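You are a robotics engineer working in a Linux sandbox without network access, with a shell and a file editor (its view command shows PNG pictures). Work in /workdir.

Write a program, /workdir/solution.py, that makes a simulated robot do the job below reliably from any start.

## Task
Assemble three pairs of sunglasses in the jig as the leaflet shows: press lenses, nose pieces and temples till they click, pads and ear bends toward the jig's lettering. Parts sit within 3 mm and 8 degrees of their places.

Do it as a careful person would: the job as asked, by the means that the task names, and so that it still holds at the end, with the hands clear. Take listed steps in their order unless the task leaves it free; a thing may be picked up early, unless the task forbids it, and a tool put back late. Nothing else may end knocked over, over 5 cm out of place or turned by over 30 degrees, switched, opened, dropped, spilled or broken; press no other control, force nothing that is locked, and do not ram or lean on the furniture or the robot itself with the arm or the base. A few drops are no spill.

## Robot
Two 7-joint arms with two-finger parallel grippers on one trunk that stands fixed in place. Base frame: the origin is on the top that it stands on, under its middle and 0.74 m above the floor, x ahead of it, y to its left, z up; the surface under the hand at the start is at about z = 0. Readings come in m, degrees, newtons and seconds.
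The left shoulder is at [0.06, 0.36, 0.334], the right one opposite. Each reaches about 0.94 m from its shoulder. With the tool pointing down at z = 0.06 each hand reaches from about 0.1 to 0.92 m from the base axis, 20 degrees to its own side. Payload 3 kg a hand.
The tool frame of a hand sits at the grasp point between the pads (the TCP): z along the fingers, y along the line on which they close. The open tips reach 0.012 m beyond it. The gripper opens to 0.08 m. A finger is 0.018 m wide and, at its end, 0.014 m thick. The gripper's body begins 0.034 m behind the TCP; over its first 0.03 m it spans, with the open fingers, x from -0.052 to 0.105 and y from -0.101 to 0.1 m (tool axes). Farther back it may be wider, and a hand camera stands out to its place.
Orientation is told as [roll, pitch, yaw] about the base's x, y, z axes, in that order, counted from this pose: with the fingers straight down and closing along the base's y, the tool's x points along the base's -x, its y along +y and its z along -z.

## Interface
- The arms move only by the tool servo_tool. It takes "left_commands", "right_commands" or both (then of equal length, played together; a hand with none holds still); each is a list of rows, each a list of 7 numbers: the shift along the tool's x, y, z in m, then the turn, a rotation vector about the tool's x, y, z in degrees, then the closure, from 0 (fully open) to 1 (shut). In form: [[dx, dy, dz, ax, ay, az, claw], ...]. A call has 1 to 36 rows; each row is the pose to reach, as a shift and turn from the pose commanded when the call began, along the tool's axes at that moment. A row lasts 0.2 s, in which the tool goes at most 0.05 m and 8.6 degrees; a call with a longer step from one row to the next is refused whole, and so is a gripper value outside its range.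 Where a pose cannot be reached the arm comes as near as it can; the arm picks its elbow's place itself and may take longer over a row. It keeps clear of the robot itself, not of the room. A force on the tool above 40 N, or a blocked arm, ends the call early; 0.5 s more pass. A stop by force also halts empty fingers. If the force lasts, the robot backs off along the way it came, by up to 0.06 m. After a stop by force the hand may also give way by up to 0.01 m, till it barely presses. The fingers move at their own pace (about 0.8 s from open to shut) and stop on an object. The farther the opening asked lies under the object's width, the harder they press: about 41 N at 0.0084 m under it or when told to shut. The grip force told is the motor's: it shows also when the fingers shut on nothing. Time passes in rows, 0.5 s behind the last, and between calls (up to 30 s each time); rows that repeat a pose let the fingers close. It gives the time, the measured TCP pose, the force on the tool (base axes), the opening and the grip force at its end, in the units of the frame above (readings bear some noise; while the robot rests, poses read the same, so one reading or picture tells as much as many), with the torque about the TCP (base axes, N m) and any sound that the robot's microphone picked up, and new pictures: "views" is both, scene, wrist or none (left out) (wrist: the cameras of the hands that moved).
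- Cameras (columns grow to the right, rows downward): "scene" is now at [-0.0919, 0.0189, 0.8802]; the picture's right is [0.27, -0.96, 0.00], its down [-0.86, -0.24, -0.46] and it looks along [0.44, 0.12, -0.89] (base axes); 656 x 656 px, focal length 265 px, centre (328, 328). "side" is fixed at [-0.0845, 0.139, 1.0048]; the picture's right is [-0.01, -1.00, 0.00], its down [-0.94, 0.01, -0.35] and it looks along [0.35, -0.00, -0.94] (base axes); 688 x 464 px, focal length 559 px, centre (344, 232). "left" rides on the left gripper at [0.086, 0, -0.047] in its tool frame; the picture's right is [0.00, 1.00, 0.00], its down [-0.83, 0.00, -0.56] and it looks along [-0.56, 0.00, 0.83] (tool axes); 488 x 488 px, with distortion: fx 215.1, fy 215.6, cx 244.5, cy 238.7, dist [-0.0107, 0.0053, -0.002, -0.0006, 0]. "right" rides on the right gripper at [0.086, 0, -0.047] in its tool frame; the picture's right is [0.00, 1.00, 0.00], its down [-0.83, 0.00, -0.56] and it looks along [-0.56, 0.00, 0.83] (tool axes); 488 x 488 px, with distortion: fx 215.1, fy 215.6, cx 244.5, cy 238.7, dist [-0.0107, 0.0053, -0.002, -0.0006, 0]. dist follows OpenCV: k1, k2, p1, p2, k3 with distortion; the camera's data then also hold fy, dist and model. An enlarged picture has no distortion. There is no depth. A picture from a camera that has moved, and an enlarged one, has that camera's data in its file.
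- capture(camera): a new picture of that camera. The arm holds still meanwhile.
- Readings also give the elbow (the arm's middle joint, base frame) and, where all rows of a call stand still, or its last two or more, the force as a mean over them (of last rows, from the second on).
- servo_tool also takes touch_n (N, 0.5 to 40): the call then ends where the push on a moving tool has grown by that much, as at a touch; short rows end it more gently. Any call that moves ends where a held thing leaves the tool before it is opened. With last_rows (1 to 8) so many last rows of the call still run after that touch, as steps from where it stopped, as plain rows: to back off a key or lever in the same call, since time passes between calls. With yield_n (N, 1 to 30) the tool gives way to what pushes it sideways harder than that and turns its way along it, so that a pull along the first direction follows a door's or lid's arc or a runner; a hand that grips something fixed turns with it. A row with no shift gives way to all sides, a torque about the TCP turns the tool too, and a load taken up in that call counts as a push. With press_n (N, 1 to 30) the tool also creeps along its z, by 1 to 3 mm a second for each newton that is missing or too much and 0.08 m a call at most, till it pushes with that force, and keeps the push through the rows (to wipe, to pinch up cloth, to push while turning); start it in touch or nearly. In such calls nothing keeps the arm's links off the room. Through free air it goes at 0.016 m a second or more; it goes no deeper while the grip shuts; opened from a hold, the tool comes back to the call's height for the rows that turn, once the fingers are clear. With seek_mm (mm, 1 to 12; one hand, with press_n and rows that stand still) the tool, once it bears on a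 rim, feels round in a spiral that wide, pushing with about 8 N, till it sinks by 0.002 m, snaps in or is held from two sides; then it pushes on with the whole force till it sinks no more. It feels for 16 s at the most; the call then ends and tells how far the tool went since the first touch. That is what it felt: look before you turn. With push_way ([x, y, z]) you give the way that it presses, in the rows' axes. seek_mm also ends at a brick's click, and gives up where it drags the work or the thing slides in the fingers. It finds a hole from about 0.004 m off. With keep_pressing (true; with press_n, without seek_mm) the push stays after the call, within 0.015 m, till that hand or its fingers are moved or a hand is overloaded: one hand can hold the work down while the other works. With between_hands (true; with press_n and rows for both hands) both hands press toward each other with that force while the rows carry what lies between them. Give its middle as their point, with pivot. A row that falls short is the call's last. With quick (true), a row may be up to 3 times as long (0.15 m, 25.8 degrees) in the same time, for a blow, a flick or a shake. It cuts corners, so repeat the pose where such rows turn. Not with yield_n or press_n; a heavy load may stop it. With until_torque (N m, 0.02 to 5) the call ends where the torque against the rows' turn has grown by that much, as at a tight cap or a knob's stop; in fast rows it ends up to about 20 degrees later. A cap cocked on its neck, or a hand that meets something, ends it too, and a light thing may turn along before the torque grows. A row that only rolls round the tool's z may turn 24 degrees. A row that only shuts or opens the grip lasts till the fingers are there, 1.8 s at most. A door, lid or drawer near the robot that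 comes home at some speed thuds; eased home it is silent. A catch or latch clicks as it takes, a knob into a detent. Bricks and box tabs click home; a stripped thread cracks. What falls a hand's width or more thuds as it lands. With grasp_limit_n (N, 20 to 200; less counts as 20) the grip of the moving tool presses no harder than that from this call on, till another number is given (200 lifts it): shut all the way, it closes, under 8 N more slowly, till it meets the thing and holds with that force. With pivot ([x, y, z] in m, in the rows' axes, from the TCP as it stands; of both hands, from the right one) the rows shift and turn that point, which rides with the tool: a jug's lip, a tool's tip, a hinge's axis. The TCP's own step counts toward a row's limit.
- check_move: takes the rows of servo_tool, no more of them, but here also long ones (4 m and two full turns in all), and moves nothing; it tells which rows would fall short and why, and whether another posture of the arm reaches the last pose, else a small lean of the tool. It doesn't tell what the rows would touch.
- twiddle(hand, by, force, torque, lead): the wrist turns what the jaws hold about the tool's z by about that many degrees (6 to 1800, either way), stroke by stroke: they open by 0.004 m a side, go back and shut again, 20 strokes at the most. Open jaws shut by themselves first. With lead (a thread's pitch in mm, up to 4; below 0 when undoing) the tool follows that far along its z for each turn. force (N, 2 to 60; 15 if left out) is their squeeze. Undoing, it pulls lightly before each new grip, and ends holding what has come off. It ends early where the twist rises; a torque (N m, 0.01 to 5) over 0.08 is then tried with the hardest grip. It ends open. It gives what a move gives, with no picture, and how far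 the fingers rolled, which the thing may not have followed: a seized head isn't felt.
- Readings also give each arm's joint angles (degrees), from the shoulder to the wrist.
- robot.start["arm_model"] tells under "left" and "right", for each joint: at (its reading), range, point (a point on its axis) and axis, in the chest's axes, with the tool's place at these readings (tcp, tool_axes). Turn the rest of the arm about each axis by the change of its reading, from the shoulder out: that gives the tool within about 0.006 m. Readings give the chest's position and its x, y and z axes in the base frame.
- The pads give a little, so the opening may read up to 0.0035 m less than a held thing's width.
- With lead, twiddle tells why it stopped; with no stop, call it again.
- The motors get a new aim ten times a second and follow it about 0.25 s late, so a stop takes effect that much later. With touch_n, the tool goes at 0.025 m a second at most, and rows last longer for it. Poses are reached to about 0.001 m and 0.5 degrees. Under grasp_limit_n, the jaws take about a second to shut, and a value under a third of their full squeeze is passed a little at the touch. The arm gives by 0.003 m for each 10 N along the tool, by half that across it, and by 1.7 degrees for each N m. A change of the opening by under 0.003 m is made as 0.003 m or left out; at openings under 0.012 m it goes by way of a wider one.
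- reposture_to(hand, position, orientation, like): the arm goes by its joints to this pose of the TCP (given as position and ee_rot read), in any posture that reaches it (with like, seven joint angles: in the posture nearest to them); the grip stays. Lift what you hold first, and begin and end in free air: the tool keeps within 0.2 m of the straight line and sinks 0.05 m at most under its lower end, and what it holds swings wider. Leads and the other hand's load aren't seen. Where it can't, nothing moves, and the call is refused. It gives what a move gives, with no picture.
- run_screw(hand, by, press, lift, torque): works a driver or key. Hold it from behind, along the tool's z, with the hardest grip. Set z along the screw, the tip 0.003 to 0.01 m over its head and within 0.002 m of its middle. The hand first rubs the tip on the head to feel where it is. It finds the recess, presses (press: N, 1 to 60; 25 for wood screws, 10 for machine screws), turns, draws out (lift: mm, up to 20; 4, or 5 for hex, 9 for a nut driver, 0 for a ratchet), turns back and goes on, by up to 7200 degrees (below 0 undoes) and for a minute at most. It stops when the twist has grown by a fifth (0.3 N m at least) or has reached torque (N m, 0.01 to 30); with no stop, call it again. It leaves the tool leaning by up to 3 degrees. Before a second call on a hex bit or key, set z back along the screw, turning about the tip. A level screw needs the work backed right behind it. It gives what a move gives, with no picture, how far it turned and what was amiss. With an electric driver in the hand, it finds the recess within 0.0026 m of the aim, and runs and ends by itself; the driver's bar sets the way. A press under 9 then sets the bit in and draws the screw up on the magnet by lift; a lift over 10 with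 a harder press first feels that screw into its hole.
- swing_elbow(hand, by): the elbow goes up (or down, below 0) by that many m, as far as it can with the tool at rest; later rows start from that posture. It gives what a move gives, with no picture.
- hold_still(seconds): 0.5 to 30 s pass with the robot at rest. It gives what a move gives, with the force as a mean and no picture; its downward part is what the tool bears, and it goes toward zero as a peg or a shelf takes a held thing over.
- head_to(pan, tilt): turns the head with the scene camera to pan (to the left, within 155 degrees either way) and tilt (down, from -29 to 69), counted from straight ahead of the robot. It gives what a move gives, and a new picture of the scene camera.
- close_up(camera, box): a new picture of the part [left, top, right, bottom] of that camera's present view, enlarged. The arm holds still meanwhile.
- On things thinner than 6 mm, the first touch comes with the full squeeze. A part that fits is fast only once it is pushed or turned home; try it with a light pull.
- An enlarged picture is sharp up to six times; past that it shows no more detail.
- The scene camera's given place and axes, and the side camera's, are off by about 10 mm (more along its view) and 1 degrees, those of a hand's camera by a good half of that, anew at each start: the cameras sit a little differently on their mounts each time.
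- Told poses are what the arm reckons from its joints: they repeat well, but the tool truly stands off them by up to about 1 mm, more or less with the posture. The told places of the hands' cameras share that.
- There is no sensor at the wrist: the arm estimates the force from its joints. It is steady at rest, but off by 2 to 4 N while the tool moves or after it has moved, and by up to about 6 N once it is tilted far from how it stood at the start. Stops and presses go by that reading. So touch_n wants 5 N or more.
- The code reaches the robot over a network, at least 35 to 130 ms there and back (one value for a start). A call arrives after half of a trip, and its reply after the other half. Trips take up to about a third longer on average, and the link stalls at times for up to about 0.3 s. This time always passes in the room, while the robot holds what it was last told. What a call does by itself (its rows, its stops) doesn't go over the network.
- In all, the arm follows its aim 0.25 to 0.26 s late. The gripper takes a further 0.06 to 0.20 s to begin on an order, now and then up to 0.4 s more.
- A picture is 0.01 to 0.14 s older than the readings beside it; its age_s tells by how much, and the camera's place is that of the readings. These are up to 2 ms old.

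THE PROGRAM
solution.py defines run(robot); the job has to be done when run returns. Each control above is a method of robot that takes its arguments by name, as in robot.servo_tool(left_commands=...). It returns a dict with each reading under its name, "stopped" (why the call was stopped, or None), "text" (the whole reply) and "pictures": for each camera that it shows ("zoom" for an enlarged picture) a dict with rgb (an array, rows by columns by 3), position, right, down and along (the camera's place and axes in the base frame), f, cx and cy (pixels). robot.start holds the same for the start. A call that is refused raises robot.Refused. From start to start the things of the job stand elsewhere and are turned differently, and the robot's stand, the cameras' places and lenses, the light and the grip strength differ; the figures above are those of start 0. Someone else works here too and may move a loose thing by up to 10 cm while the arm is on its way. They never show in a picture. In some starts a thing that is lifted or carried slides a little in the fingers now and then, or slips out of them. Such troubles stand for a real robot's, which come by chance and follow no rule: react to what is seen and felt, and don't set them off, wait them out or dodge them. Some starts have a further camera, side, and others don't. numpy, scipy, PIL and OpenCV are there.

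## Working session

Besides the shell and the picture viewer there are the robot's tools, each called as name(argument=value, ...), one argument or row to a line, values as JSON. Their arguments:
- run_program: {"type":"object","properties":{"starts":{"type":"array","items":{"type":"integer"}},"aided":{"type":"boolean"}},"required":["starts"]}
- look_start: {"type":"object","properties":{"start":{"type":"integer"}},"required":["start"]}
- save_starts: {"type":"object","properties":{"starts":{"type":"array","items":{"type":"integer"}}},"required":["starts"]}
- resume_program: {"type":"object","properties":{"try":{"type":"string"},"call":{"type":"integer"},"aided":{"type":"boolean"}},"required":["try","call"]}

Start 0 reads:
t: 0.0
left_position: [0.5195, 0.4258, 0.2668]
left_ee_rot: [0.0, 0.0, 0.0]
left_contact_force: [0.0, 0.0, 0.0]
left_torque: [0.0, 0.0, 0.0]
left_gripper_width: 0.0799
left_finger_force: 0.1
left_joint angles: [-9.1, -9.4, 0.9, 139.6, 0.2, 49.7, -8.3]
left_elbow: [0.09, 0.363, 0.6591]
right_position: [0.4844, -0.028, 0.2771]
right_ee_rot: [0.0, 0.0, 0.0]
right_contact_force: [0.0, 0.0, 0.0]
right_torque: [0.0, 0.0, 0.0]
right_gripper_width: 0.0799
right_finger_force: 0.2
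right_joint angles: [33.3, 2.0, 4.7, 124.6, -0.2, 53.4, 38.2]
right_elbow: [0.1339, -0.303, 0.647]
chest position: [-0.0001, -0.0, 0.3339]
chest axes: [[1.0, 0.0, 0.0], [0.0, 1.0, 0.0], [0.0, 0.0, 1.0]]
head pan, tilt: [15.5, 62.6]
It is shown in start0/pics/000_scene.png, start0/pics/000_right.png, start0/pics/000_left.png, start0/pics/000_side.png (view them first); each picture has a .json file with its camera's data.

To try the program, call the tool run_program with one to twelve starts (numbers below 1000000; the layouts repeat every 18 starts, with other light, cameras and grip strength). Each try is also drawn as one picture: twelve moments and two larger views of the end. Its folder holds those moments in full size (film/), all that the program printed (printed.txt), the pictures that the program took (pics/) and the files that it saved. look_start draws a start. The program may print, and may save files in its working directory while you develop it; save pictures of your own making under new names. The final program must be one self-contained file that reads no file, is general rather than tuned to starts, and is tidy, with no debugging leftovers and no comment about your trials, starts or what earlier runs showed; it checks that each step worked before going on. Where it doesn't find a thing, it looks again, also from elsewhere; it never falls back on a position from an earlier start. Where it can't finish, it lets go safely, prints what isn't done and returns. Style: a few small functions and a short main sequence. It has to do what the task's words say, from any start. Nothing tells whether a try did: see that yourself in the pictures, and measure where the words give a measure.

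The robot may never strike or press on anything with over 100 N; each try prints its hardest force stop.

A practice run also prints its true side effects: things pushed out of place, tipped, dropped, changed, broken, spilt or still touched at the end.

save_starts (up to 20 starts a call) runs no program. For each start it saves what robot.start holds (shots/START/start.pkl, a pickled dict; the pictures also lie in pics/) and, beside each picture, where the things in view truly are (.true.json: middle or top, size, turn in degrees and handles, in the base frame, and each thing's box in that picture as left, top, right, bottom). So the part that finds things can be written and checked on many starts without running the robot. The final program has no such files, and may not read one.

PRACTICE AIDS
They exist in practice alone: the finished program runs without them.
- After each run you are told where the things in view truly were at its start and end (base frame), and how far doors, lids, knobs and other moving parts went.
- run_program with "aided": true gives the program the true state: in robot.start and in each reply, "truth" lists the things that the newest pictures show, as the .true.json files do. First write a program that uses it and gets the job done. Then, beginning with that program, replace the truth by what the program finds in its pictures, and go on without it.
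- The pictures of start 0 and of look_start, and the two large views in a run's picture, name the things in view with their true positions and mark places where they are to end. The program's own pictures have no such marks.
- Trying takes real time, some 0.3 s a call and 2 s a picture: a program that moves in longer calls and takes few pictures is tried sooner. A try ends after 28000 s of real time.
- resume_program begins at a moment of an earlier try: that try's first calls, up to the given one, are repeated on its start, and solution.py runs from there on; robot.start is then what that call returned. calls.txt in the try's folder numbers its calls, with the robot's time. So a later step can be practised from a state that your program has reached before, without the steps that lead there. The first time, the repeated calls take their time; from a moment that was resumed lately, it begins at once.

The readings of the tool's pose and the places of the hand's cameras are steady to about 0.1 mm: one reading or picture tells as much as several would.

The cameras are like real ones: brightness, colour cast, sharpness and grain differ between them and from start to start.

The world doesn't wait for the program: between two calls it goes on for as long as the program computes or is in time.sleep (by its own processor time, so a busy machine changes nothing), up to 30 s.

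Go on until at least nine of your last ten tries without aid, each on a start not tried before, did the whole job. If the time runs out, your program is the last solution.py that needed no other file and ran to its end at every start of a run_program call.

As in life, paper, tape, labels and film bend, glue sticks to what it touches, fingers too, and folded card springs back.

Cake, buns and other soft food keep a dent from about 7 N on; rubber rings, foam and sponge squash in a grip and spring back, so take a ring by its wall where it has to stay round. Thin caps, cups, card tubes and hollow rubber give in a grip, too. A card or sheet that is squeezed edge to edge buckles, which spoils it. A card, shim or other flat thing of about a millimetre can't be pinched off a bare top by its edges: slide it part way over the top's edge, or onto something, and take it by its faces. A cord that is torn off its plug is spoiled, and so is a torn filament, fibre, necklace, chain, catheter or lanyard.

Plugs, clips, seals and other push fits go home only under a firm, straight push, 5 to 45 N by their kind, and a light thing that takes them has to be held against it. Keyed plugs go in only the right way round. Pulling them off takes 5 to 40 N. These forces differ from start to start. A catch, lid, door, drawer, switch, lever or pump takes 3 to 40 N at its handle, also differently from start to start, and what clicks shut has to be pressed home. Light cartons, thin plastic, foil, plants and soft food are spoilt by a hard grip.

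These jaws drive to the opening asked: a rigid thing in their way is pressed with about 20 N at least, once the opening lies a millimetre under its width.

```bash
cd /workdir; ls -laR . | head -50; cat start0/pics/*.json; nproc; free -g; python3 -c "import numpy, scipy, cv2, PIL; print(numpy.__version__, scipy.__version__, cv2.__version__, PIL.__version__)"; python3 --version; pip list 2>/dev/null
```

```text
.:
total 16
drwxr-xr-x  4 agent agent 4096 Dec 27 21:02 .
drwxr-xr-x 22 root  root  4096 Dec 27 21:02 ..
drwxr-xr-x  2 agent agent 4096 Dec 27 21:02 pics
drwxr-xr-x  3 agent agent 4096 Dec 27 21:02 start0

./pics:
total 8
drwxr-xr-x 2 agent agent 4096 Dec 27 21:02 .
drwxr-xr-x 4 agent agent 4096 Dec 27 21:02 ..

./start0:
total 12
drwxr-xr-x 3 agent agent 4096 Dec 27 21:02 .
drwxr-xr-x 4 agent agent 4096 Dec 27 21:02 ..
drwxr-xr-x 2 agent agent 4096 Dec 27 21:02 pics

./start0/pics:
total 1648
drwxr-xr-x 2 agent agent   4096 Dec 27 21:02 .
drwxr-xr-x 3 agent agent   4096 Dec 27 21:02 ..
-rw-r--r-- 1 agent agent    272 Jan  1  1970 000_left.json
-rw-r--r-- 1 agent agent 310351 Jan  1  1970 000_left.png
-rw-r--r-- 1 agent agent    274 Jan  1  1970 000_right.json
-rw-r--r-- 1 agent agent 368521 Jan  1  1970 000_right.png
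-rw-r--r-- 1 agent agent    197 Jan  1  1970 000_scene.json
-rw-r--r-- 1 agent agent 540004 Jan  1  1970 000_scene.png
-rw-r--r-- 1 agent agent    197 Jan  1  1970 000_side.json
-rw-r--r-- 1 agent agent 441615 Jan  1  1970 000_side.png
{"position": [0.4335, 0.4253, 0.315], "right": [-0.0, 1.0, -0.0001], "down": [0.8271, 0.0001, 0.5619], "along": [0.5619, -0.0001, -0.8271], "f": 215.1, "cx": 244.5, "cy": 238.7, "fy": 215.6, "dist": [-0.0107, 0.0053, -0.002, -0.0006, 0], "model": "radial", "age_s": 0.032}{"position": [0.3982, -0.0279, 0.3247], "right": [0.0005, 1.0, 0.0002], "down": [0.8264, -0.0005, 0.563], "along": [0.563, -0.0001, -0.8264], "f": 215.1, "cx": 244.5, "cy": 238.7, "fy": 215.6, "dist": [-0.0107, 0.0053, -0.002, -0.0006, 0], "model": "radial", "age_s": 0.027}{"position": [-0.0919, 0.0189, 0.8802], "right": [0.2678, -0.9635, 0.0], "down": [-0.8551, -0.2377, -0.4608], "along": [0.444, 0.1234, -0.8875], "f": 264.9, "cx": 328.0, "cy": 328.0, "age_s": 0.03}{"position": [-0.0845, 0.139, 1.0048], "right": [-0.0127, -0.9999, 0.0], "down": [-0.9367, 0.0119, -0.35], "along": [0.3499, -0.0045, -0.9368], "f": 559.1, "cx": 344.0, "cy": 232.0, "age_s": 0.077}2
               total        used        free      shared  buff/cache   available
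Mem:               3           0           3           0           0           3
Swap:              0           0           0
2.3.5 1.16.1 4.12.0 12.3.0
Python 3.13.15
```

View /workdir/start0/pics/000_scene.png

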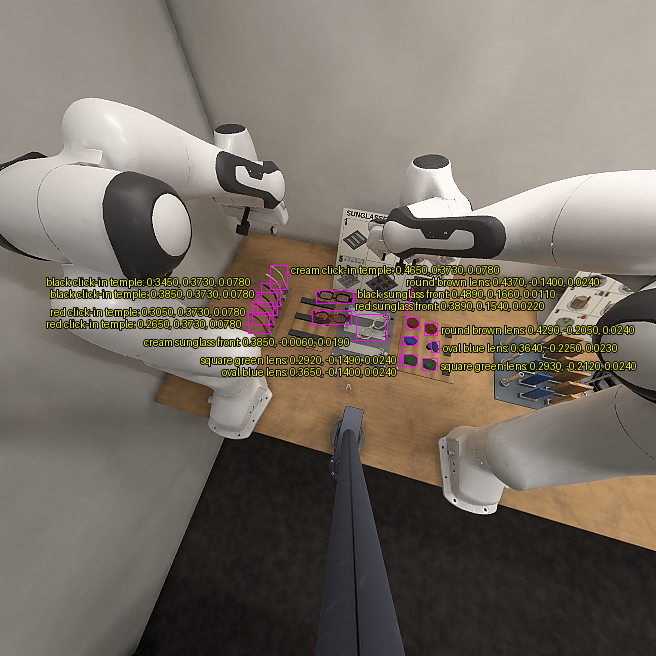

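View /workdir/start0/pics/000_right.png

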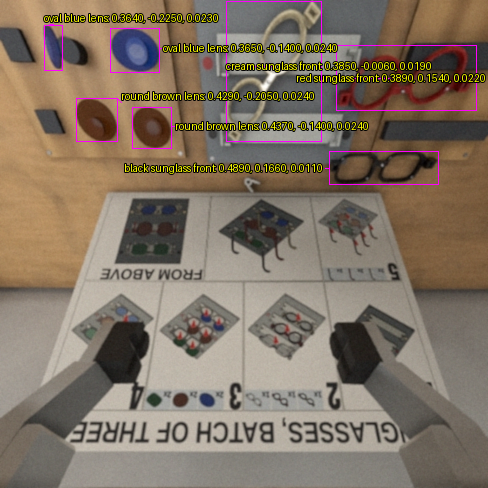

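View /workdir/start0/pics/000_left.png

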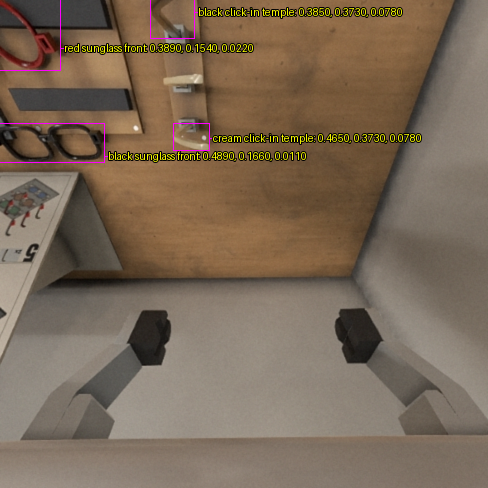

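View /workdir/start0/pics/000_side.png

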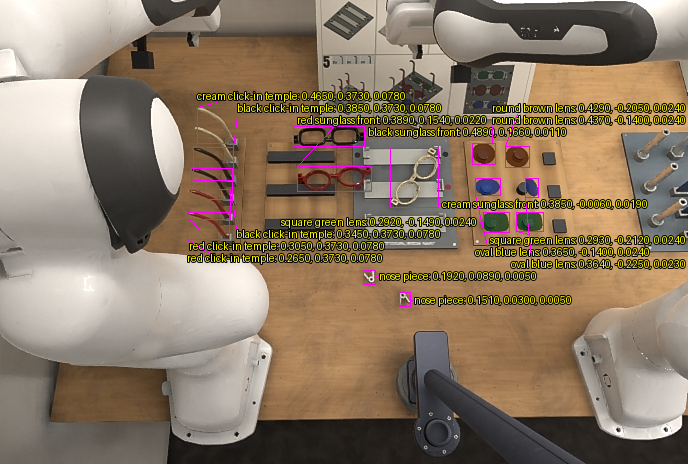

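save_starts(
  starts=[0,1,2,3,4,5,6,7,8,9,10,11,12,13,14,15,16,17],
)

```text
shots/0: start.pkl, pics/000_scene.true.json, pics/000_right.true.json, pics/000_left.true.json, pics/000_side.true.json
shots/1: start.pkl, pics/000_scene.true.json, pics/000_right.true.json, pics/000_left.true.json, pics/000_side.true.json
shots/2: start.pkl, pics/000_scene.true.json, pics/000_right.true.json, pics/000_left.true.json, pics/000_side.true.json
shots/3: start.pkl, pics/000_scene.true.json, pics/000_right.true.json, pics/000_left.true.json, pics/000_side.true.json
shots/4: start.pkl, pics/000_scene.true.json, pics/000_right.true.json, pics/000_left.true.json, pics/000_side.true.json
shots/5: start.pkl, pics/000_scene.true.json, pics/000_right.true.json, pics/000_left.true.json, pics/000_side.true.json
shots/6: start.pkl, pics/000_scene.true.json, pics/000_right.true.json, pics/000_left.true.json, pics/000_side.true.json
shots/7: start.pkl, pics/000_scene.true.json, pics/000_right.true.json, pics/000_left.true.json, pics/000_side.true.json
shots/8: start.pkl, pics/000_scene.true.json, pics/000_right.true.json, pics/000_left.true.json, pics/000_side.true.json
shots/9: start.pkl, pics/000_scene.true.json, pics/000_right.true.json, pics/000_left.true.json, pics/000_side.true.json
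shots/10: start.pkl, pics/000_scene.true.json, pics/000_right.true.json, pics/000_left.true.json, pics/000_side.true.json
shots/11: start.pkl, pics/000_scene.true.json, pics/000_right.true.json, pics/000_left.true.json, pics/000_side.true.json
shots/12: start.pkl, pics/000_scene.true.json, pics/000_right.true.json, pics/000_left.true.json, pics/000_side.true.json
shots/13: start.pkl, pics/000_scene.true.json, pics/000_right.true.json, pics/000_left.true.json, pics/000_side.true.json
shots/14: start.pkl, pics/000_scene.true.json, pics/000_right.true.json, pics/000_left.true.json, pics/000_side.true.json
shots/15: start.pkl, pics/000_scene.true.json, pics/000_right.true.json, pics/000_left.true.json, pics/000_side.true.json
shots/16: start.pkl, pics/000_scene.true.json, pics/000_right.true.json, pics/000_left.true.json, pics/000_side.true.json
shots/17: start.pkl, pics/000_scene.true.json, pics/000_right.true.json, pics/000_left.true.json, pics/000_side.true.json
```

```bash
cd /workdir; ls -la shots/0 shots/0/pics; cat shots/0/pics/000_side.true.json; echo; python3 -c "
import pickle
d=pickle.load(open('shots/0/start.pkl','rb'))
for k,v in d.items():
    if k=='pictures':
        for c,p in v.items(): print(c,{a:(b if a!='rgb' else b.shape) for a,b in p.items()})
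    else: print(k,':',v)
"
```

```text
shots/0:
total 3612
drwxr-xr-x  3 agent agent    4096 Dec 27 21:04 .
drwxr-xr-x 20 agent agent    4096 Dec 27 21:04 ..
drwxr-xr-x  2 agent agent    4096 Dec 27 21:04 pics
-rw-r--r--  1 agent agent 3682861 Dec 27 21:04 start.pkl

shots/0/pics:
total 1672
drwxr-xr-x 2 agent agent   4096 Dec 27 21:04 .
drwxr-xr-x 3 agent agent   4096 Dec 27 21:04 ..
-rw-r--r-- 1 agent agent    272 Jan  1  1970 000_left.json
-rw-r--r-- 1 agent agent 321871 Jan  1  1970 000_left.png
-rw-r--r-- 1 agent agent   2544 Jan  1  1970 000_left.true.json
-rw-r--r-- 1 agent agent    274 Jan  1  1970 000_right.json
-rw-r--r-- 1 agent agent 369239 Jan  1  1970 000_right.png
-rw-r--r-- 1 agent agent   2624 Jan  1  1970 000_right.true.json
-rw-r--r-- 1 agent agent    197 Jan  1  1970 000_scene.json
-rw-r--r-- 1 agent agent 543478 Jan  1  1970 000_scene.png
-rw-r--r-- 1 agent agent   2838 Jan  1  1970 000_scene.true.json
-rw-r--r-- 1 agent agent    197 Jan  1  1970 000_side.json
-rw-r--r-- 1 agent agent 428461 Jan  1  1970 000_side.png
-rw-r--r-- 1 agent agent   2896 Jan  1  1970 000_side.true.json
{"time_s": 0.0, "things": [{"name": "black sunglass front", "centre": [0.489, 0.166, 0.011], "size": [0.143, 0.046, 0.012], "yaw": 92.0, "tilt": 12, "foot_top_z": [-0.001, 0.024], "box": [293, 126, 364, 146]}, {"name": "red sunglass front", "centre": [0.389, 0.154, 0.022], "size": [0.143, 0.053, 0.012], "yaw": -84.0, "tilt": 21, "foot_top_z": [0.007, 0.037], "box": [297, 166, 371, 191]}, {"name": "cream sunglass front", "centre": [0.385, -0.006, 0.019], "size": [0.143, 0.042, 0.012], "yaw": -36.0, "tilt": 0, "foot_top_z": [0.013, 0.025], "box": [390, 147, 438, 207]}, {"name": "square green lens", "centre": [0.292, -0.149, 0.024], "size": [0.048, 0.038, 0.004], "yaw": -89.0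, "tilt": 0, "foot_top_z": [0.022, 0.026], "box": [483, 212, 509, 232]}, {"name": "black click-in temple", "centre": [0.385, 0.373, 0.078], "size": [0.004, 0.039, 0.145], "yaw": -180.0, "tilt": 3, "foot_top_z": [0.004, 0.151], "box": [193, 147, 233, 180]}, {"name": "square green lens", "centre": [0.293, -0.212, 0.024], "size": [0.048, 0.038, 0.004], "yaw": -90.0, "tilt": 0, "foot_top_z": [0.022, 0.026], "box": [516, 212, 543, 231]}, {"name": "black click-in temple", "centre": [0.345, 0.373, 0.078], "size": [0.004, 0.039, 0.145], "yaw": -180.0, "tilt": 3, "foot_top_z": [0.004, 0.151], "box": [191, 168, 232, 199]}, {"name": "nose piece", "centre": [0.151, 0.03, 0.005], "size": [0.021, 0.022, 0.01], "yaw": -77.0, "tilt": 0, "foot_top_z": [0.0, 0.01], "box": [399, 292, 410, 306]}, {"name": "round brown lens", "centre": [0.437, -0.14, 0.024], "size": [0.045, 0.045, 0.004], "yaw": -90.0, "tilt": 0, "foot_top_z": [0.022, 0.026], "box": [472, 143, 495, 164]}, {"name": "red click-in temple", "centre": [0.305, 0.373, 0.078], "size": [0.004, 0.039, 0.145], "yaw": -180.0, "tilt": 3, "foot_top_z": [0.004, 0.151], "box": [189, 189, 230, 219]}, {"name": "round brown lens", "centre": [0.429, -0.205, 0.024], "size": [0.045, 0.045, 0.004], "yaw": -87.0, "tilt": 0, "foot_top_z": [0.022, 0.026], "box": [505, 146, 529, 167]}, {"name": "red click-in temple", "centre": [0.265, 0.373, 0.078], "size": [0.004, 0.039, 0.145], "yaw": -180.0, "tilt": 3, "foot_top_z": [0.004, 0.151], "box": [187, 212, 229, 239]}, {"name": "nose piece", "centre": [0.192, 0.089, 0.005], "size": [0.021, 0.022, 0.01], "yaw": 111.0, "tilt": 0, "foot_top_z": [0.0, 0.01], "box": [363, 270, 375, 284]}, {"name": "oval blue lens", "centre": [0.365, -0.14, 0.024], "size": [0.048, 0.034, 0.004], "yaw": -90.0, "tilt": 0, "foot_top_z":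 [0.022, 0.026], "box": [475, 178, 500, 195]}, {"name": "cream click-in temple", "centre": [0.465, 0.373, 0.078], "size": [0.004, 0.039, 0.145], "yaw": -180.0, "tilt": 3, "foot_top_z": [0.004, 0.151], "box": [197, 107, 235, 143]}, {"name": "oval blue lens", "centre": [0.364, -0.225, 0.023], "size": [0.048, 0.034, 0.004], "yaw": -93.0, "tilt": 44, "foot_top_z": [0.004, 0.042], "box": [525, 178, 538, 197]}]}
stopped : None
text : t: 0.0
left_position: [0.5195, 0.4258, 0.2668]
left_ee_rot: [0.0, 0.0, 0.0]
left_contact_force: [0.0, 0.0, 0.0]
left_torque: [0.0, 0.0, 0.0]
left_gripper_width: 0.0799
left_finger_force: 0.1
left_joint angles: [-9.1, -9.4, 0.9, 139.6, 0.2, 49.7, -8.3]
left_elbow: [0.09, 0.363, 0.6591]
right_position: [0.4844, -0.028, 0.2771]
right_ee_rot: [0.0, 0.0, 0.0]
right_contact_force: [0.0, 0.0, 0.0]
right_torque: [0.0, 0.0, 0.0]
right_gripper_width: 0.0799
right_finger_force: 0.2
right_joint angles: [33.3, 2.0, 4.7, 124.6, -0.2, 53.4, 38.2]
right_elbow: [0.1339, -0.303, 0.647]
chest position: [-0.0001, -0.0, 0.3339]
chest axes: [[1.0, 0.0, 0.0], [0.0, 1.0, 0.0], [0.0, 0.0, 1.0]]
head pan, tilt: [15.5, 62.6]
t : 0.0
left_position : [0.5195, 0.4258, 0.2668]
left_ee_rot : [0.0, 0.0, 0.0]
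left_contact_force : [0.0, 0.0, 0.0]
left_torque : [0.0, 0.0, 0.0]
left_gripper_width : 0.0799
left_finger_force : 0.1
left_joint angles : [-9.1, -9.4, 0.9, 139.6, 0.2, 49.7, -8.3]
left_elbow : [0.09, 0.363, 0.6591]
right_position : [0.4844, -0.028, 0.2771]
right_ee_rot : [0.0, 0.0, 0.0]
right_contact_force : [0.0, 0.0, 0.0]
right_torque : [0.0, 0.0, 0.0]
right_gripper_width : 0.0799
right_finger_force : 0.2
right_joint angles : [33.3, 2.0, 4.7, 124.6, -0.2, 53.4, 38.2]
right_elbow : [0.1339, -0.303, 0.647]
chest position : [-0.0001, -0.0, 0.3339]
chest axes : [[1.0, 0.0, 0.0], [0.0, 1.0, 0.0], [0.0, 0.0, 1.0]]
head pan, tilt : [15.5, 62.6]
scene {'position': array([-0.0919,  0.0189,  0.8802]), 'right': array([ 0.2678, -0.9635,  0.    ]), 'down': array([-0.8551, -0.2377, -0.4608]), 'along': array([ 0.444 ,  0.1234, -0.8875]), 'f': 264.9, 'cx': 328.0, 'cy': 328.0, 'age_s': 0.03, 'rgb': (656, 656, 3)}
right {'position': array([ 0.3982, -0.0279,  0.3247]), 'right': array([5.e-04, 1.e+00, 2.e-04]), 'down': array([ 8.264e-01, -5.000e-04,  5.630e-01]), 'along': array([ 5.630e-01, -1.000e-04, -8.264e-01]), 'f': 215.1, 'cx': 244.5, 'cy': 238.7, 'fy': 215.6, 'dist': array([-0.0107,  0.0053, -0.002 , -0.0006,  0.    ]), 'model': 'radial', 'age_s': 0.027, 'rgb': (488, 488, 3)}
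left {'position': array([0.4335, 0.4253, 0.315 ]), 'right': array([-0.e+00,  1.e+00, -1.e-04]), 'down': array([8.271e-01, 1.000e-04, 5.619e-01]), 'along': array([ 5.619e-01, -1.000e-04, -8.271e-01]), 'f': 215.1, 'cx': 244.5, 'cy': 238.7, 'fy': 215.6, 'dist': array([-0.0107,  0.0053, -0.002 , -0.0006,  0.    ]), 'model': 'radial', 'age_s': 0.032, 'rgb': (488, 488, 3)}
side {'position': array([-0.0845,  0.139 ,  1.0048]), 'right': array([-0.0127, -0.9999,  0.    ]), 'down': array([-0.9367,  0.0119, -0.35  ]), 'along': array([ 0.3499, -0.0045, -0.9368]), 'f': 559.1, 'cx': 344.0, 'cy': 232.0, 'age_s': 0.077, 'rgb': (464, 688, 3)}
arm_model : {'left': {'at': [-9.1, -9.36, 0.94, 139.64, 0.2, 49.74, -8.29], 'range': [[-164.0, 164.0], [-99.0, 99.0], [-164.0, 164.0], [6.0, 174.0], [-164.0, 164.0], [-33.0, 179.0], [-209.0, 119.0]], 'point': [[0.06, 0.36, 0.0], [0.06, 0.36, 0.0], [0.0092, 0.3519, 0.3118], [0.0898, 0.3634, 0.3252], [0.4325, 0.4131, 0.1399], [0.4325, 0.4131, 0.1399], [0.5196, 0.4258, 0.0329]], 'axis': [[0.0, 0.0, -1.0], [-0.1581, 0.9874, 0.0], [0.1606, 0.0257, -0.9867], [-0.1421, 0.9898, 0.0027], [-0.7549, -0.1101, 0.6465], [-0.1443, 0.9895, 0.0001], [0.0004, 0.0, 1.0]], 'slides': [False, False, False, False, False, False, False], 'tcp': [0.5195, 0.4258, -0.0671], 'tool_axes': [[-1.0, -0.0001, 0.0004], [-0.0001, 1.0, 0.0], [-0.0004, 0.0, -1.0]]}, 'right': {'at': [33.32, 1.97, 4.75, 124.65, -0.23, 53.36, 38.22], 'range': [[-164.0, 164.0], [-99.0, 99.0], [-164.0, 164.0], [6.0, 174.0], [-164.0, 164.0], [-33.0, 179.0], [-209.0, 119.0]], 'point': [[0.06, -0.36, 0.0], [0.06, -0.36, 0.0], [0.0691, -0.354, 0.3158], [0.134, -0.3032, 0.313], [0.4151, -0.0824, 0.1503], [0.4151, -0.0824, 0.1503], [0.4843, -0.028, 0.0433]], 'axis': [[0.0, 0.0, 1.0], [-0.5493, 0.8356, 0.0], [0.0287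, 0.0189, 0.9994], [-0.6166, 0.7873, 0.0028], [0.631, 0.4963, -0.5963], [-0.6184, 0.7858, -0.0004], [0.0006, 0.0, -1.0]], 'slides': [False, False, False, False, False, False, False], 'tcp': [0.4844, -0.028, -0.0567], 'tool_axes': [[-1.0, 0.0003, -0.0006], [0.0003, 1.0, 0.0], [0.0006, 0.0, -1.0]]}}
```

```bash
cd /workdir; mkdir -p tmp; cat > tmp/sum.py <<'E'
import json,glob,pickle
import numpy as np, cv2
for s in range(18):
    d=pickle.load(open(f'shots/{s}/start.pkl','rb'))
    print('== start',s,list(d['pictures']),d['left_position'],d['right_position'],d['left_ee_rot'],d['right_ee_rot'],d['chest position'],d['head pan, tilt'],d['arm_model']['left']['point'][0])
    seen={}
    for f in glob.glob(f'shots/{s}/pics/*.true.json'):
        for t in json.load(open(f))['things']:
            seen[(t['name'],tuple(t['centre']))]=t
    for k in sorted(seen):
        t=seen[k]; print('   ',t['name'],t['centre'],t['size'],t['yaw'],t['tilt'],{a:b for a,b in t.items() if a not in('name','centre','size','yaw','tilt','box','foot_top_z')})
E
python3 tmp/sum.py > tmp/sum.txt; head -90 tmp/sum.txt; grep == tmp/sum.txt
```

```text
== start 0 ['scene', 'right', 'left', 'side'] [0.5195, 0.4258, 0.2668] [0.4844, -0.028, 0.2771] [0.0, 0.0, 0.0] [0.0, 0.0, 0.0] [-0.0001, -0.0, 0.3339] [15.5, 62.6] [0.06, 0.36, 0.0]
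    black click-in temple [0.345, 0.373, 0.078] [0.004, 0.039, 0.145] -180.0 3 {}
    black click-in temple [0.385, 0.373, 0.078] [0.004, 0.039, 0.145] -180.0 3 {}
    black sunglass front [0.489, 0.166, 0.011] [0.143, 0.046, 0.012] 92.0 12 {}
    cream click-in temple [0.465, 0.373, 0.078] [0.004, 0.039, 0.145] -180.0 3 {}
    cream sunglass front [0.385, -0.006, 0.019] [0.143, 0.042, 0.012] -36.0 0 {}
    nose piece [0.151, 0.03, 0.005] [0.021, 0.022, 0.01] -77.0 0 {}
    nose piece [0.192, 0.089, 0.005] [0.021, 0.022, 0.01] 111.0 0 {}
    oval blue lens [0.364, -0.225, 0.023] [0.048, 0.034, 0.004] -93.0 44 {}
    oval blue lens [0.365, -0.14, 0.024] [0.048, 0.034, 0.004] -90.0 0 {}
    red click-in temple [0.265, 0.373, 0.078] [0.004, 0.039, 0.145] -180.0 3 {}
    red click-in temple [0.305, 0.373, 0.078] [0.004, 0.039, 0.145] -180.0 3 {}
    red sunglass front [0.389, 0.154, 0.022] [0.143, 0.053, 0.012] -84.0 21 {}
    round brown lens [0.429, -0.205, 0.024] [0.045, 0.045, 0.004] -87.0 0 {}
    round brown lens [0.437, -0.14, 0.024] [0.045, 0.045, 0.004] -90.0 0 {}
    square green lens [0.292, -0.149, 0.024] [0.048, 0.038, 0.004] -89.0 0 {}
    square green lens [0.293, -0.212, 0.024] [0.048, 0.038, 0.004] -90.0 0 {}
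== start 1 ['scene', 'right', 'left', 'side'] [0.5451, 0.3034, 0.3156] [0.5976, -0.2294, 0.3455] [0.1, 0.1, -0.1] [0.0, 0.0, 0.0] [-0.0, 0.0001, 0.334] [10.0, 62.8] [0.06, 0.36, 0.0]
    black click-in temple [0.345, 0.373, 0.078] [0.004, 0.039, 0.145] -180.0 3 {}
    black click-in temple [0.385, 0.373, 0.078] [0.004, 0.039, 0.145] -180.0 3 {}
    black sunglass front [0.397, 0.026, 0.022] [0.143, 0.046, 0.012] -68.0 11 {}
    cream click-in temple [0.465, 0.373, 0.078] [0.004, 0.039, 0.145] -180.0 3 {}
    cream sunglass front [0.225, 0.375, 0.009] [0.143, 0.042, 0.012] -94.0 10 {}
    nose piece [0.199, -0.21, 0.005] [0.021, 0.022, 0.01] -112.0 0 {}
    nose piece [0.499, -0.336, 0.005] [0.021, 0.022, 0.01] 30.0 0 {}
    oval blue lens [0.363, -0.21, 0.024] [0.048, 0.034, 0.004] -83.0 0 {}
    oval blue lens [0.365, -0.14, 0.024] [0.048, 0.034, 0.004] -90.0 0 {}
    red click-in temple [0.265, 0.373, 0.078] [0.004, 0.039, 0.145] -180.0 3 {}
    red click-in temple [0.305, 0.373, 0.078] [0.004, 0.039, 0.145] -180.0 3 {}
    red sunglass front [0.205, 0.12, 0.006] [0.143, 0.053, 0.012] 100.0 0 {}
    round brown lens [0.427, -0.207, 0.024] [0.045, 0.045, 0.004] -97.0 0 {}
    round brown lens [0.437, -0.14, 0.024] [0.045, 0.045, 0.004] -90.0 0 {}
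    square green lens [0.292, -0.225, 0.023] [0.048, 0.038, 0.004] -88.0 44 {}
    square green lens [0.301, -0.147, 0.024] [0.048, 0.038, 0.004] -92.0 0 {}
== start 2 ['scene', 'right', 'left', 'side'] [0.5627, 0.2301, 0.2461] [0.5755, -0.1917, 0.2422] [0.0, 0.0, 0.0] [0.0, 0.0, 0.0] [-0.0001, -0.0, 0.3341] [-6.0, 60.6] [0.06, 0.36, 0.0]
    black click-in temple [0.345, 0.273, 0.078] [0.004, 0.039, 0.145] -180.0 3 {}
    black click-in temple [0.385, 0.273, 0.078] [0.004, 0.039, 0.145] -180.0 3 {}
    black sunglass front [0.552, 0.309, 0.006] [0.143, 0.046, 0.012] 143.0 0 {}
    cream click-in temple [0.465, 0.273, 0.078] [0.004, 0.039, 0.145] -180.0 3 {}
    cream sunglass front [0.436, 0.148, 0.024] [0.143, 0.042, 0.012] -96.0 0 {}
    nose piece [0.281, -0.393, 0.014] [0.021, 0.022, 0.01] 112.0 30 {}
    nose piece [0.3, -0.168, 0.013] [0.021, 0.022, 0.01] -48.0 0 {}
    oval blue lens [0.361, -0.314, 0.024] [0.048, 0.034, 0.004] -90.0 0 {}
    oval blue lens [0.365, -0.24, 0.024] [0.048, 0.034, 0.004] -90.0 0 {}
    red click-in temple [0.265, 0.273, 0.078] [0.004, 0.039, 0.145] -180.0 3 {}
    red click-in temple [0.305, 0.273, 0.078] [0.004, 0.039, 0.145] -180.0 3 {}
    red sunglass front [0.319, 0.097, 0.02] [0.143, 0.053, 0.012] -82.0 16 {}
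    round brown lens [0.43, -0.247, 0.024] [0.045, 0.045, 0.004] -84.0 0 {}
    round brown lens [0.434, -0.313, 0.024] [0.045, 0.045, 0.004] -87.0 0 {}
    square green lens [0.293, -0.312, 0.024] [0.048, 0.038, 0.004] -90.0 0 {}
    square green lens [0.298, -0.237, 0.024] [0.048, 0.038, 0.004] -82.0 0 {}
== start 3 ['scene', 'right', 'left', 'side'] [0.513, 0.2723, 0.3053] [0.5959, -0.2777, 0.3043] [0.0, 0.0, 0.0] [0.0, 0.1, 0.1] [0.0, 0.0, 0.3339] [-8.1, 63.3] [0.06, 0.36, 0.0]
    black click-in temple [0.345, 0.273, 0.078] [0.004, 0.039, 0.145] -180.0 3 {}
    black click-in temple [0.385, 0.273, 0.078] [0.004, 0.039, 0.145] -180.0 3 {}
    black sunglass front [0.26, 0.025, 0.012] [0.143, 0.046, 0.012] -180.0 16 {}
    cream click-in temple [0.465, 0.273, 0.078] [0.004, 0.039, 0.145] -180.0 3 {}
    cream sunglass front [0.177, 0.204, 0.006] [0.143, 0.042, 0.012] 105.0 0 {}
    nose piece [0.163, -0.165, 0.005] [0.021, 0.022, 0.01] -71.0 0 {}
    nose piece [0.501, -0.193, 0.005] [0.021, 0.022, 0.01] 49.0 0 {}
    oval blue lens [0.36, -0.316, 0.024] [0.048, 0.034, 0.004] -93.0 0 {}
    oval blue lens [0.365, -0.24, 0.024] [0.048, 0.034, 0.004] -90.0 0 {}
    red click-in temple [0.265, 0.273, 0.078] [0.004, 0.039, 0.145] -180.0 3 {}
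    red click-in temple [0.305, 0.273, 0.078] [0.004, 0.039, 0.145] -180.0 3 {}
    red sunglass front [0.28, -0.064, 0.019] [0.143, 0.053, 0.012] -165.0 0 {}
    round brown lens [0.434, -0.319, 0.024] [0.045, 0.045, 0.004] -89.0 0 {}
    round brown lens [0.437, -0.24, 0.024] [0.045, 0.045, 0.004] -90.0 0 {}
    square green lens [0.293, -0.312, 0.024] [0.048, 0.038, 0.004] -90.0 0 {}
    square green lens [0.293, -0.24, 0.024] [0.048, 0.038, 0.004] -90.0 0 {}
== start 4 ['scene', 'right', 'left', 'side'] [0.4535, 0.3974, 0.3054] [0.5512, -0.0389, 0.3093] [0.0, 0.0, 0.0] [0.0, 0.0, 0.0] [0.0001, -0.0001, 0.334] [9.3, 64.2] [0.06, 0.36, 0.0]
    black click-in temple [0.345, 0.373, 0.078] [0.004, 0.039, 0.145] -180.0 3 {}
    black click-in temple [0.385, 0.373, 0.078] [0.004, 0.039, 0.145] -180.0 3 {}
    black sunglass front [0.187, 0.215, 0.006] [0.143, 0.046, 0.012] 31.0 0 {}
    cream click-in temple [0.465, 0.373, 0.078] [0.004, 0.039, 0.145] -180.0 3 {}
    cream sunglass front [0.444, -0.028, 0.019] [0.143, 0.042, 0.012] 4.0 0 {}
    nose piece [0.319, -0.273, 0.011] [0.021, 0.022, 0.01] -121.0 0 {}
    nose piece [0.4, 0.051, 0.013] [0.021, 0.022, 0.01] 179.0 0 {}
    oval blue lens [0.365, -0.21, 0.024] [0.048, 0.034, 0.004] -91.0 0 {}
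    oval blue lens [0.365, -0.14, 0.024] [0.048, 0.034, 0.004] -90.0 0 {}
    red click-in temple [0.265, 0.373, 0.078] [0.004, 0.039, 0.145] -180.0 3 {}
    red click-in temple [0.305, 0.373, 0.078] [0.004, 0.039, 0.145] -180.0 3 {}
    red sunglass front [0.246, 0.101, 0.016] [0.143, 0.053, 0.012] -162.0 13 {}
    round brown lens [0.437, -0.212, 0.024] [0.045, 0.045, 0.004] -90.0 0 {}
    round brown lens [0.437, -0.14, 0.024] [0.045, 0.045, 0.004] -90.0 0 {}
    square green lens [0.289, -0.215, 0.024] [0.048, 0.038, 0.004] -92.0 0 {}
    square green lens [0.297, -0.134, 0.024] [0.048, 0.038, 0.004] -90.0 0 {}
== start 5 ['scene', 'right', 'left', 'side'] [0.5516, 0.0931, 0.2927] [0.4578, -0.3146, 0.3496] [0.0, 0.0, 0.0] [0.0, 0.0, 0.0] [0.0001, 0.0, 0.3341] [-7.5, 67.1] [0.06, 0.36, 0.0]
    black click-in temple [0.295, 0.273, 0.078] [0.004, 0.039, 0.145] -180.0 3 {}
    black click-in temple [0.335, 0.273, 0.078] [0.004, 0.039, 0.145] -180.0 3 {}
    black sunglass front [0.123, -0.06, 0.006] [0.143, 0.046, 0.012] -93.0 0 {}
    cream click-in temple [0.415, 0.273, 0.078] [0.004, 0.039, 0.145] -180.0 3 {}
== start 0 ['scene', 'right', 'left', 'side'] [0.5195, 0.4258, 0.2668] [0.4844, -0.028, 0.2771] [0.0, 0.0, 0.0] [0.0, 0.0, 0.0] [-0.0001, -0.0, 0.3339] [15.5, 62.6] [0.06, 0.36, 0.0]
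== start 1 ['scene', 'right', 'left', 'side'] [0.5451, 0.3034, 0.3156] [0.5976, -0.2294, 0.3455] [0.1, 0.1, -0.1] [0.0, 0.0, 0.0] [-0.0, 0.0001, 0.334] [10.0, 62.8] [0.06, 0.36, 0.0]
== start 2 ['scene', 'right', 'left', 'side'] [0.5627, 0.2301, 0.2461] [0.5755, -0.1917, 0.2422] [0.0, 0.0, 0.0] [0.0, 0.0, 0.0] [-0.0001, -0.0, 0.3341] [-6.0, 60.6] [0.06, 0.36, 0.0]
== start 3 ['scene', 'right', 'left', 'side'] [0.513, 0.2723, 0.3053] [0.5959, -0.2777, 0.3043] [0.0, 0.0, 0.0] [0.0, 0.1, 0.1] [0.0, 0.0, 0.3339] [-8.1, 63.3] [0.06, 0.36, 0.0]
== start 4 ['scene', 'right', 'left', 'side'] [0.4535, 0.3974, 0.3054] [0.5512, -0.0389, 0.3093] [0.0, 0.0, 0.0] [0.0, 0.0, 0.0] [0.0001, -0.0001, 0.334] [9.3, 64.2] [0.06, 0.36, 0.0]
== start 5 ['scene', 'right', 'left', 'side'] [0.5516, 0.0931, 0.2927] [0.4578, -0.3146, 0.3496] [0.0, 0.0, 0.0] [0.0, 0.0, 0.0] [0.0001, 0.0, 0.3341] [-7.5, 67.1] [0.06, 0.36, 0.0]
== start 6 ['scene', 'right', 'left', 'side'] [0.4052, 0.5274, 0.2801] [0.5566, 0.0579, 0.2929] [0.0, 0.0, 0.0] [0.0, 0.0, 0.0] [0.0002, 0.0, 0.3338] [28.4, 56.4] [0.06, 0.36, 0.0]
== start 7 ['scene', 'right', 'left', 'side'] [0.4864, 0.4635, 0.3024] [0.6477, -0.0028, 0.329] [0.0, 0.0, 0.0] [0.0, -0.1, 0.0] [-0.0001, 0.0, 0.334] [-0.3, 64.1] [0.06, 0.36, 0.0]
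== start 8 ['scene', 'right', 'left', 'side'] [0.5326, 0.3234, 0.3338] [0.5244, -0.1522, 0.2703] [0.0, 0.0, -0.1] [0.0, 0.0, 0.0] [0.0001, 0.0001, 0.334] [-6.7, 64.4] [0.06, 0.36, 0.0]
== start 9 ['scene', 'right', 'left', 'side'] [0.5649, 0.1554, 0.2733] [0.5657, -0.2672, 0.3287] [0.0, 0.0, -0.1] [0.0, 0.0, 0.0] [-0.0001, -0.0001, 0.334] [-3.3, 66.9] [0.06, 0.36, 0.0]
== start 10 ['scene', 'right', 'left', 'side'] [0.4204, 0.484, 0.2968] [0.552, 0.0933, 0.3475] [0.1, -0.1, 0.1] [0.0, -0.1, 0.0] [0.0001, 0.0001, 0.3342] [31.3, 63.3] [0.06, 0.36, 0.0]
== start 11 ['scene', 'right', 'left', 'side'] [0.6235, 0.3005, 0.2567] [0.5115, -0.2201, 0.3003] [0.0, 0.0, -0.1] [0.0, 0.0, 0.0] [0.0001, -0.0001, 0.334] [-2.1, 64.9] [0.06, 0.36, 0.0]
== start 12 ['scene', 'right', 'left', 'side'] [0.5438, 0.1724, 0.2462] [0.5831, -0.2464, 0.2544] [0.0, 0.0, -0.1] [0.0, 0.0, 0.0] [-0.0002, -0.0001, 0.3339] [-3.4, 62.8] [0.06, 0.36, 0.0]
== start 13 ['scene', 'right', 'left', 'side'] [0.3677, 0.4114, 0.2855] [0.5755, 0.1156, 0.2489] [0.0, 0.0, 0.0] [0.0, 0.0, 0.0] [0.0001, -0.0001, 0.3341] [38.7, 65.7] [0.06, 0.36, 0.0]
== start 14 ['scene', 'right', 'left', 'side'] [0.4675, 0.29, 0.3013] [0.6056, -0.1408, 0.2924] [0.0, 0.0, 0.0] [0.0, 0.0, 0.0] [0.0002, 0.0, 0.3338] [5.1, 62.7] [0.06, 0.36, 0.0]
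== start 15 ['scene', 'right', 'left', 'side'] [0.4886, 0.4859, 0.3496] [0.6318, 0.0441, 0.3163] [0.0, 0.0, 0.0] [0.0, 0.0, 0.0] [-0.0, -0.0, 0.334] [18.7, 62.0] [0.06, 0.36, 0.0]
== start 16 ['scene', 'right', 'left', 'side'] [0.5524, 0.2493, 0.3431] [0.6011, -0.1863, 0.3043] [0.0, 0.0, 0.0] [0.0, 0.0, 0.0] [0.0, -0.0001, 0.334] [4.3, 60.1] [0.06, 0.36, 0.0]
== start 17 ['scene', 'right', 'left', 'side'] [0.5095, 0.246, 0.2621] [0.5678, -0.3008, 0.2791] [-0.1, -0.1, 0.0] [0.0, 0.0, 0.0] [-0.0001, 0.0001, 0.334] [5.1, 62.4] [0.06, 0.36, 0.0]
```

```bash
cd /workdir; python3 -c "
import cv2,numpy as np
ims=[]
for s in range(18):
    im=cv2.imread(f'shots/{s}/pics/000_side.png')
    if im is None: im=np.zeros((464,688,3),np.uint8)
    im=cv2.resize(im,(688,464))
    cv2.putText(im,str(s),(5,30),0,1,(0,255,255),2)
    ims.append(im)
for k in range(3):
    cv2.imwrite(f'tmp/side{k}.png',np.vstack([np.hstack(ims[6*k+2*r:6*k+2*r+2]) for r in range(3)]))
"
```

```text
(no output)
```

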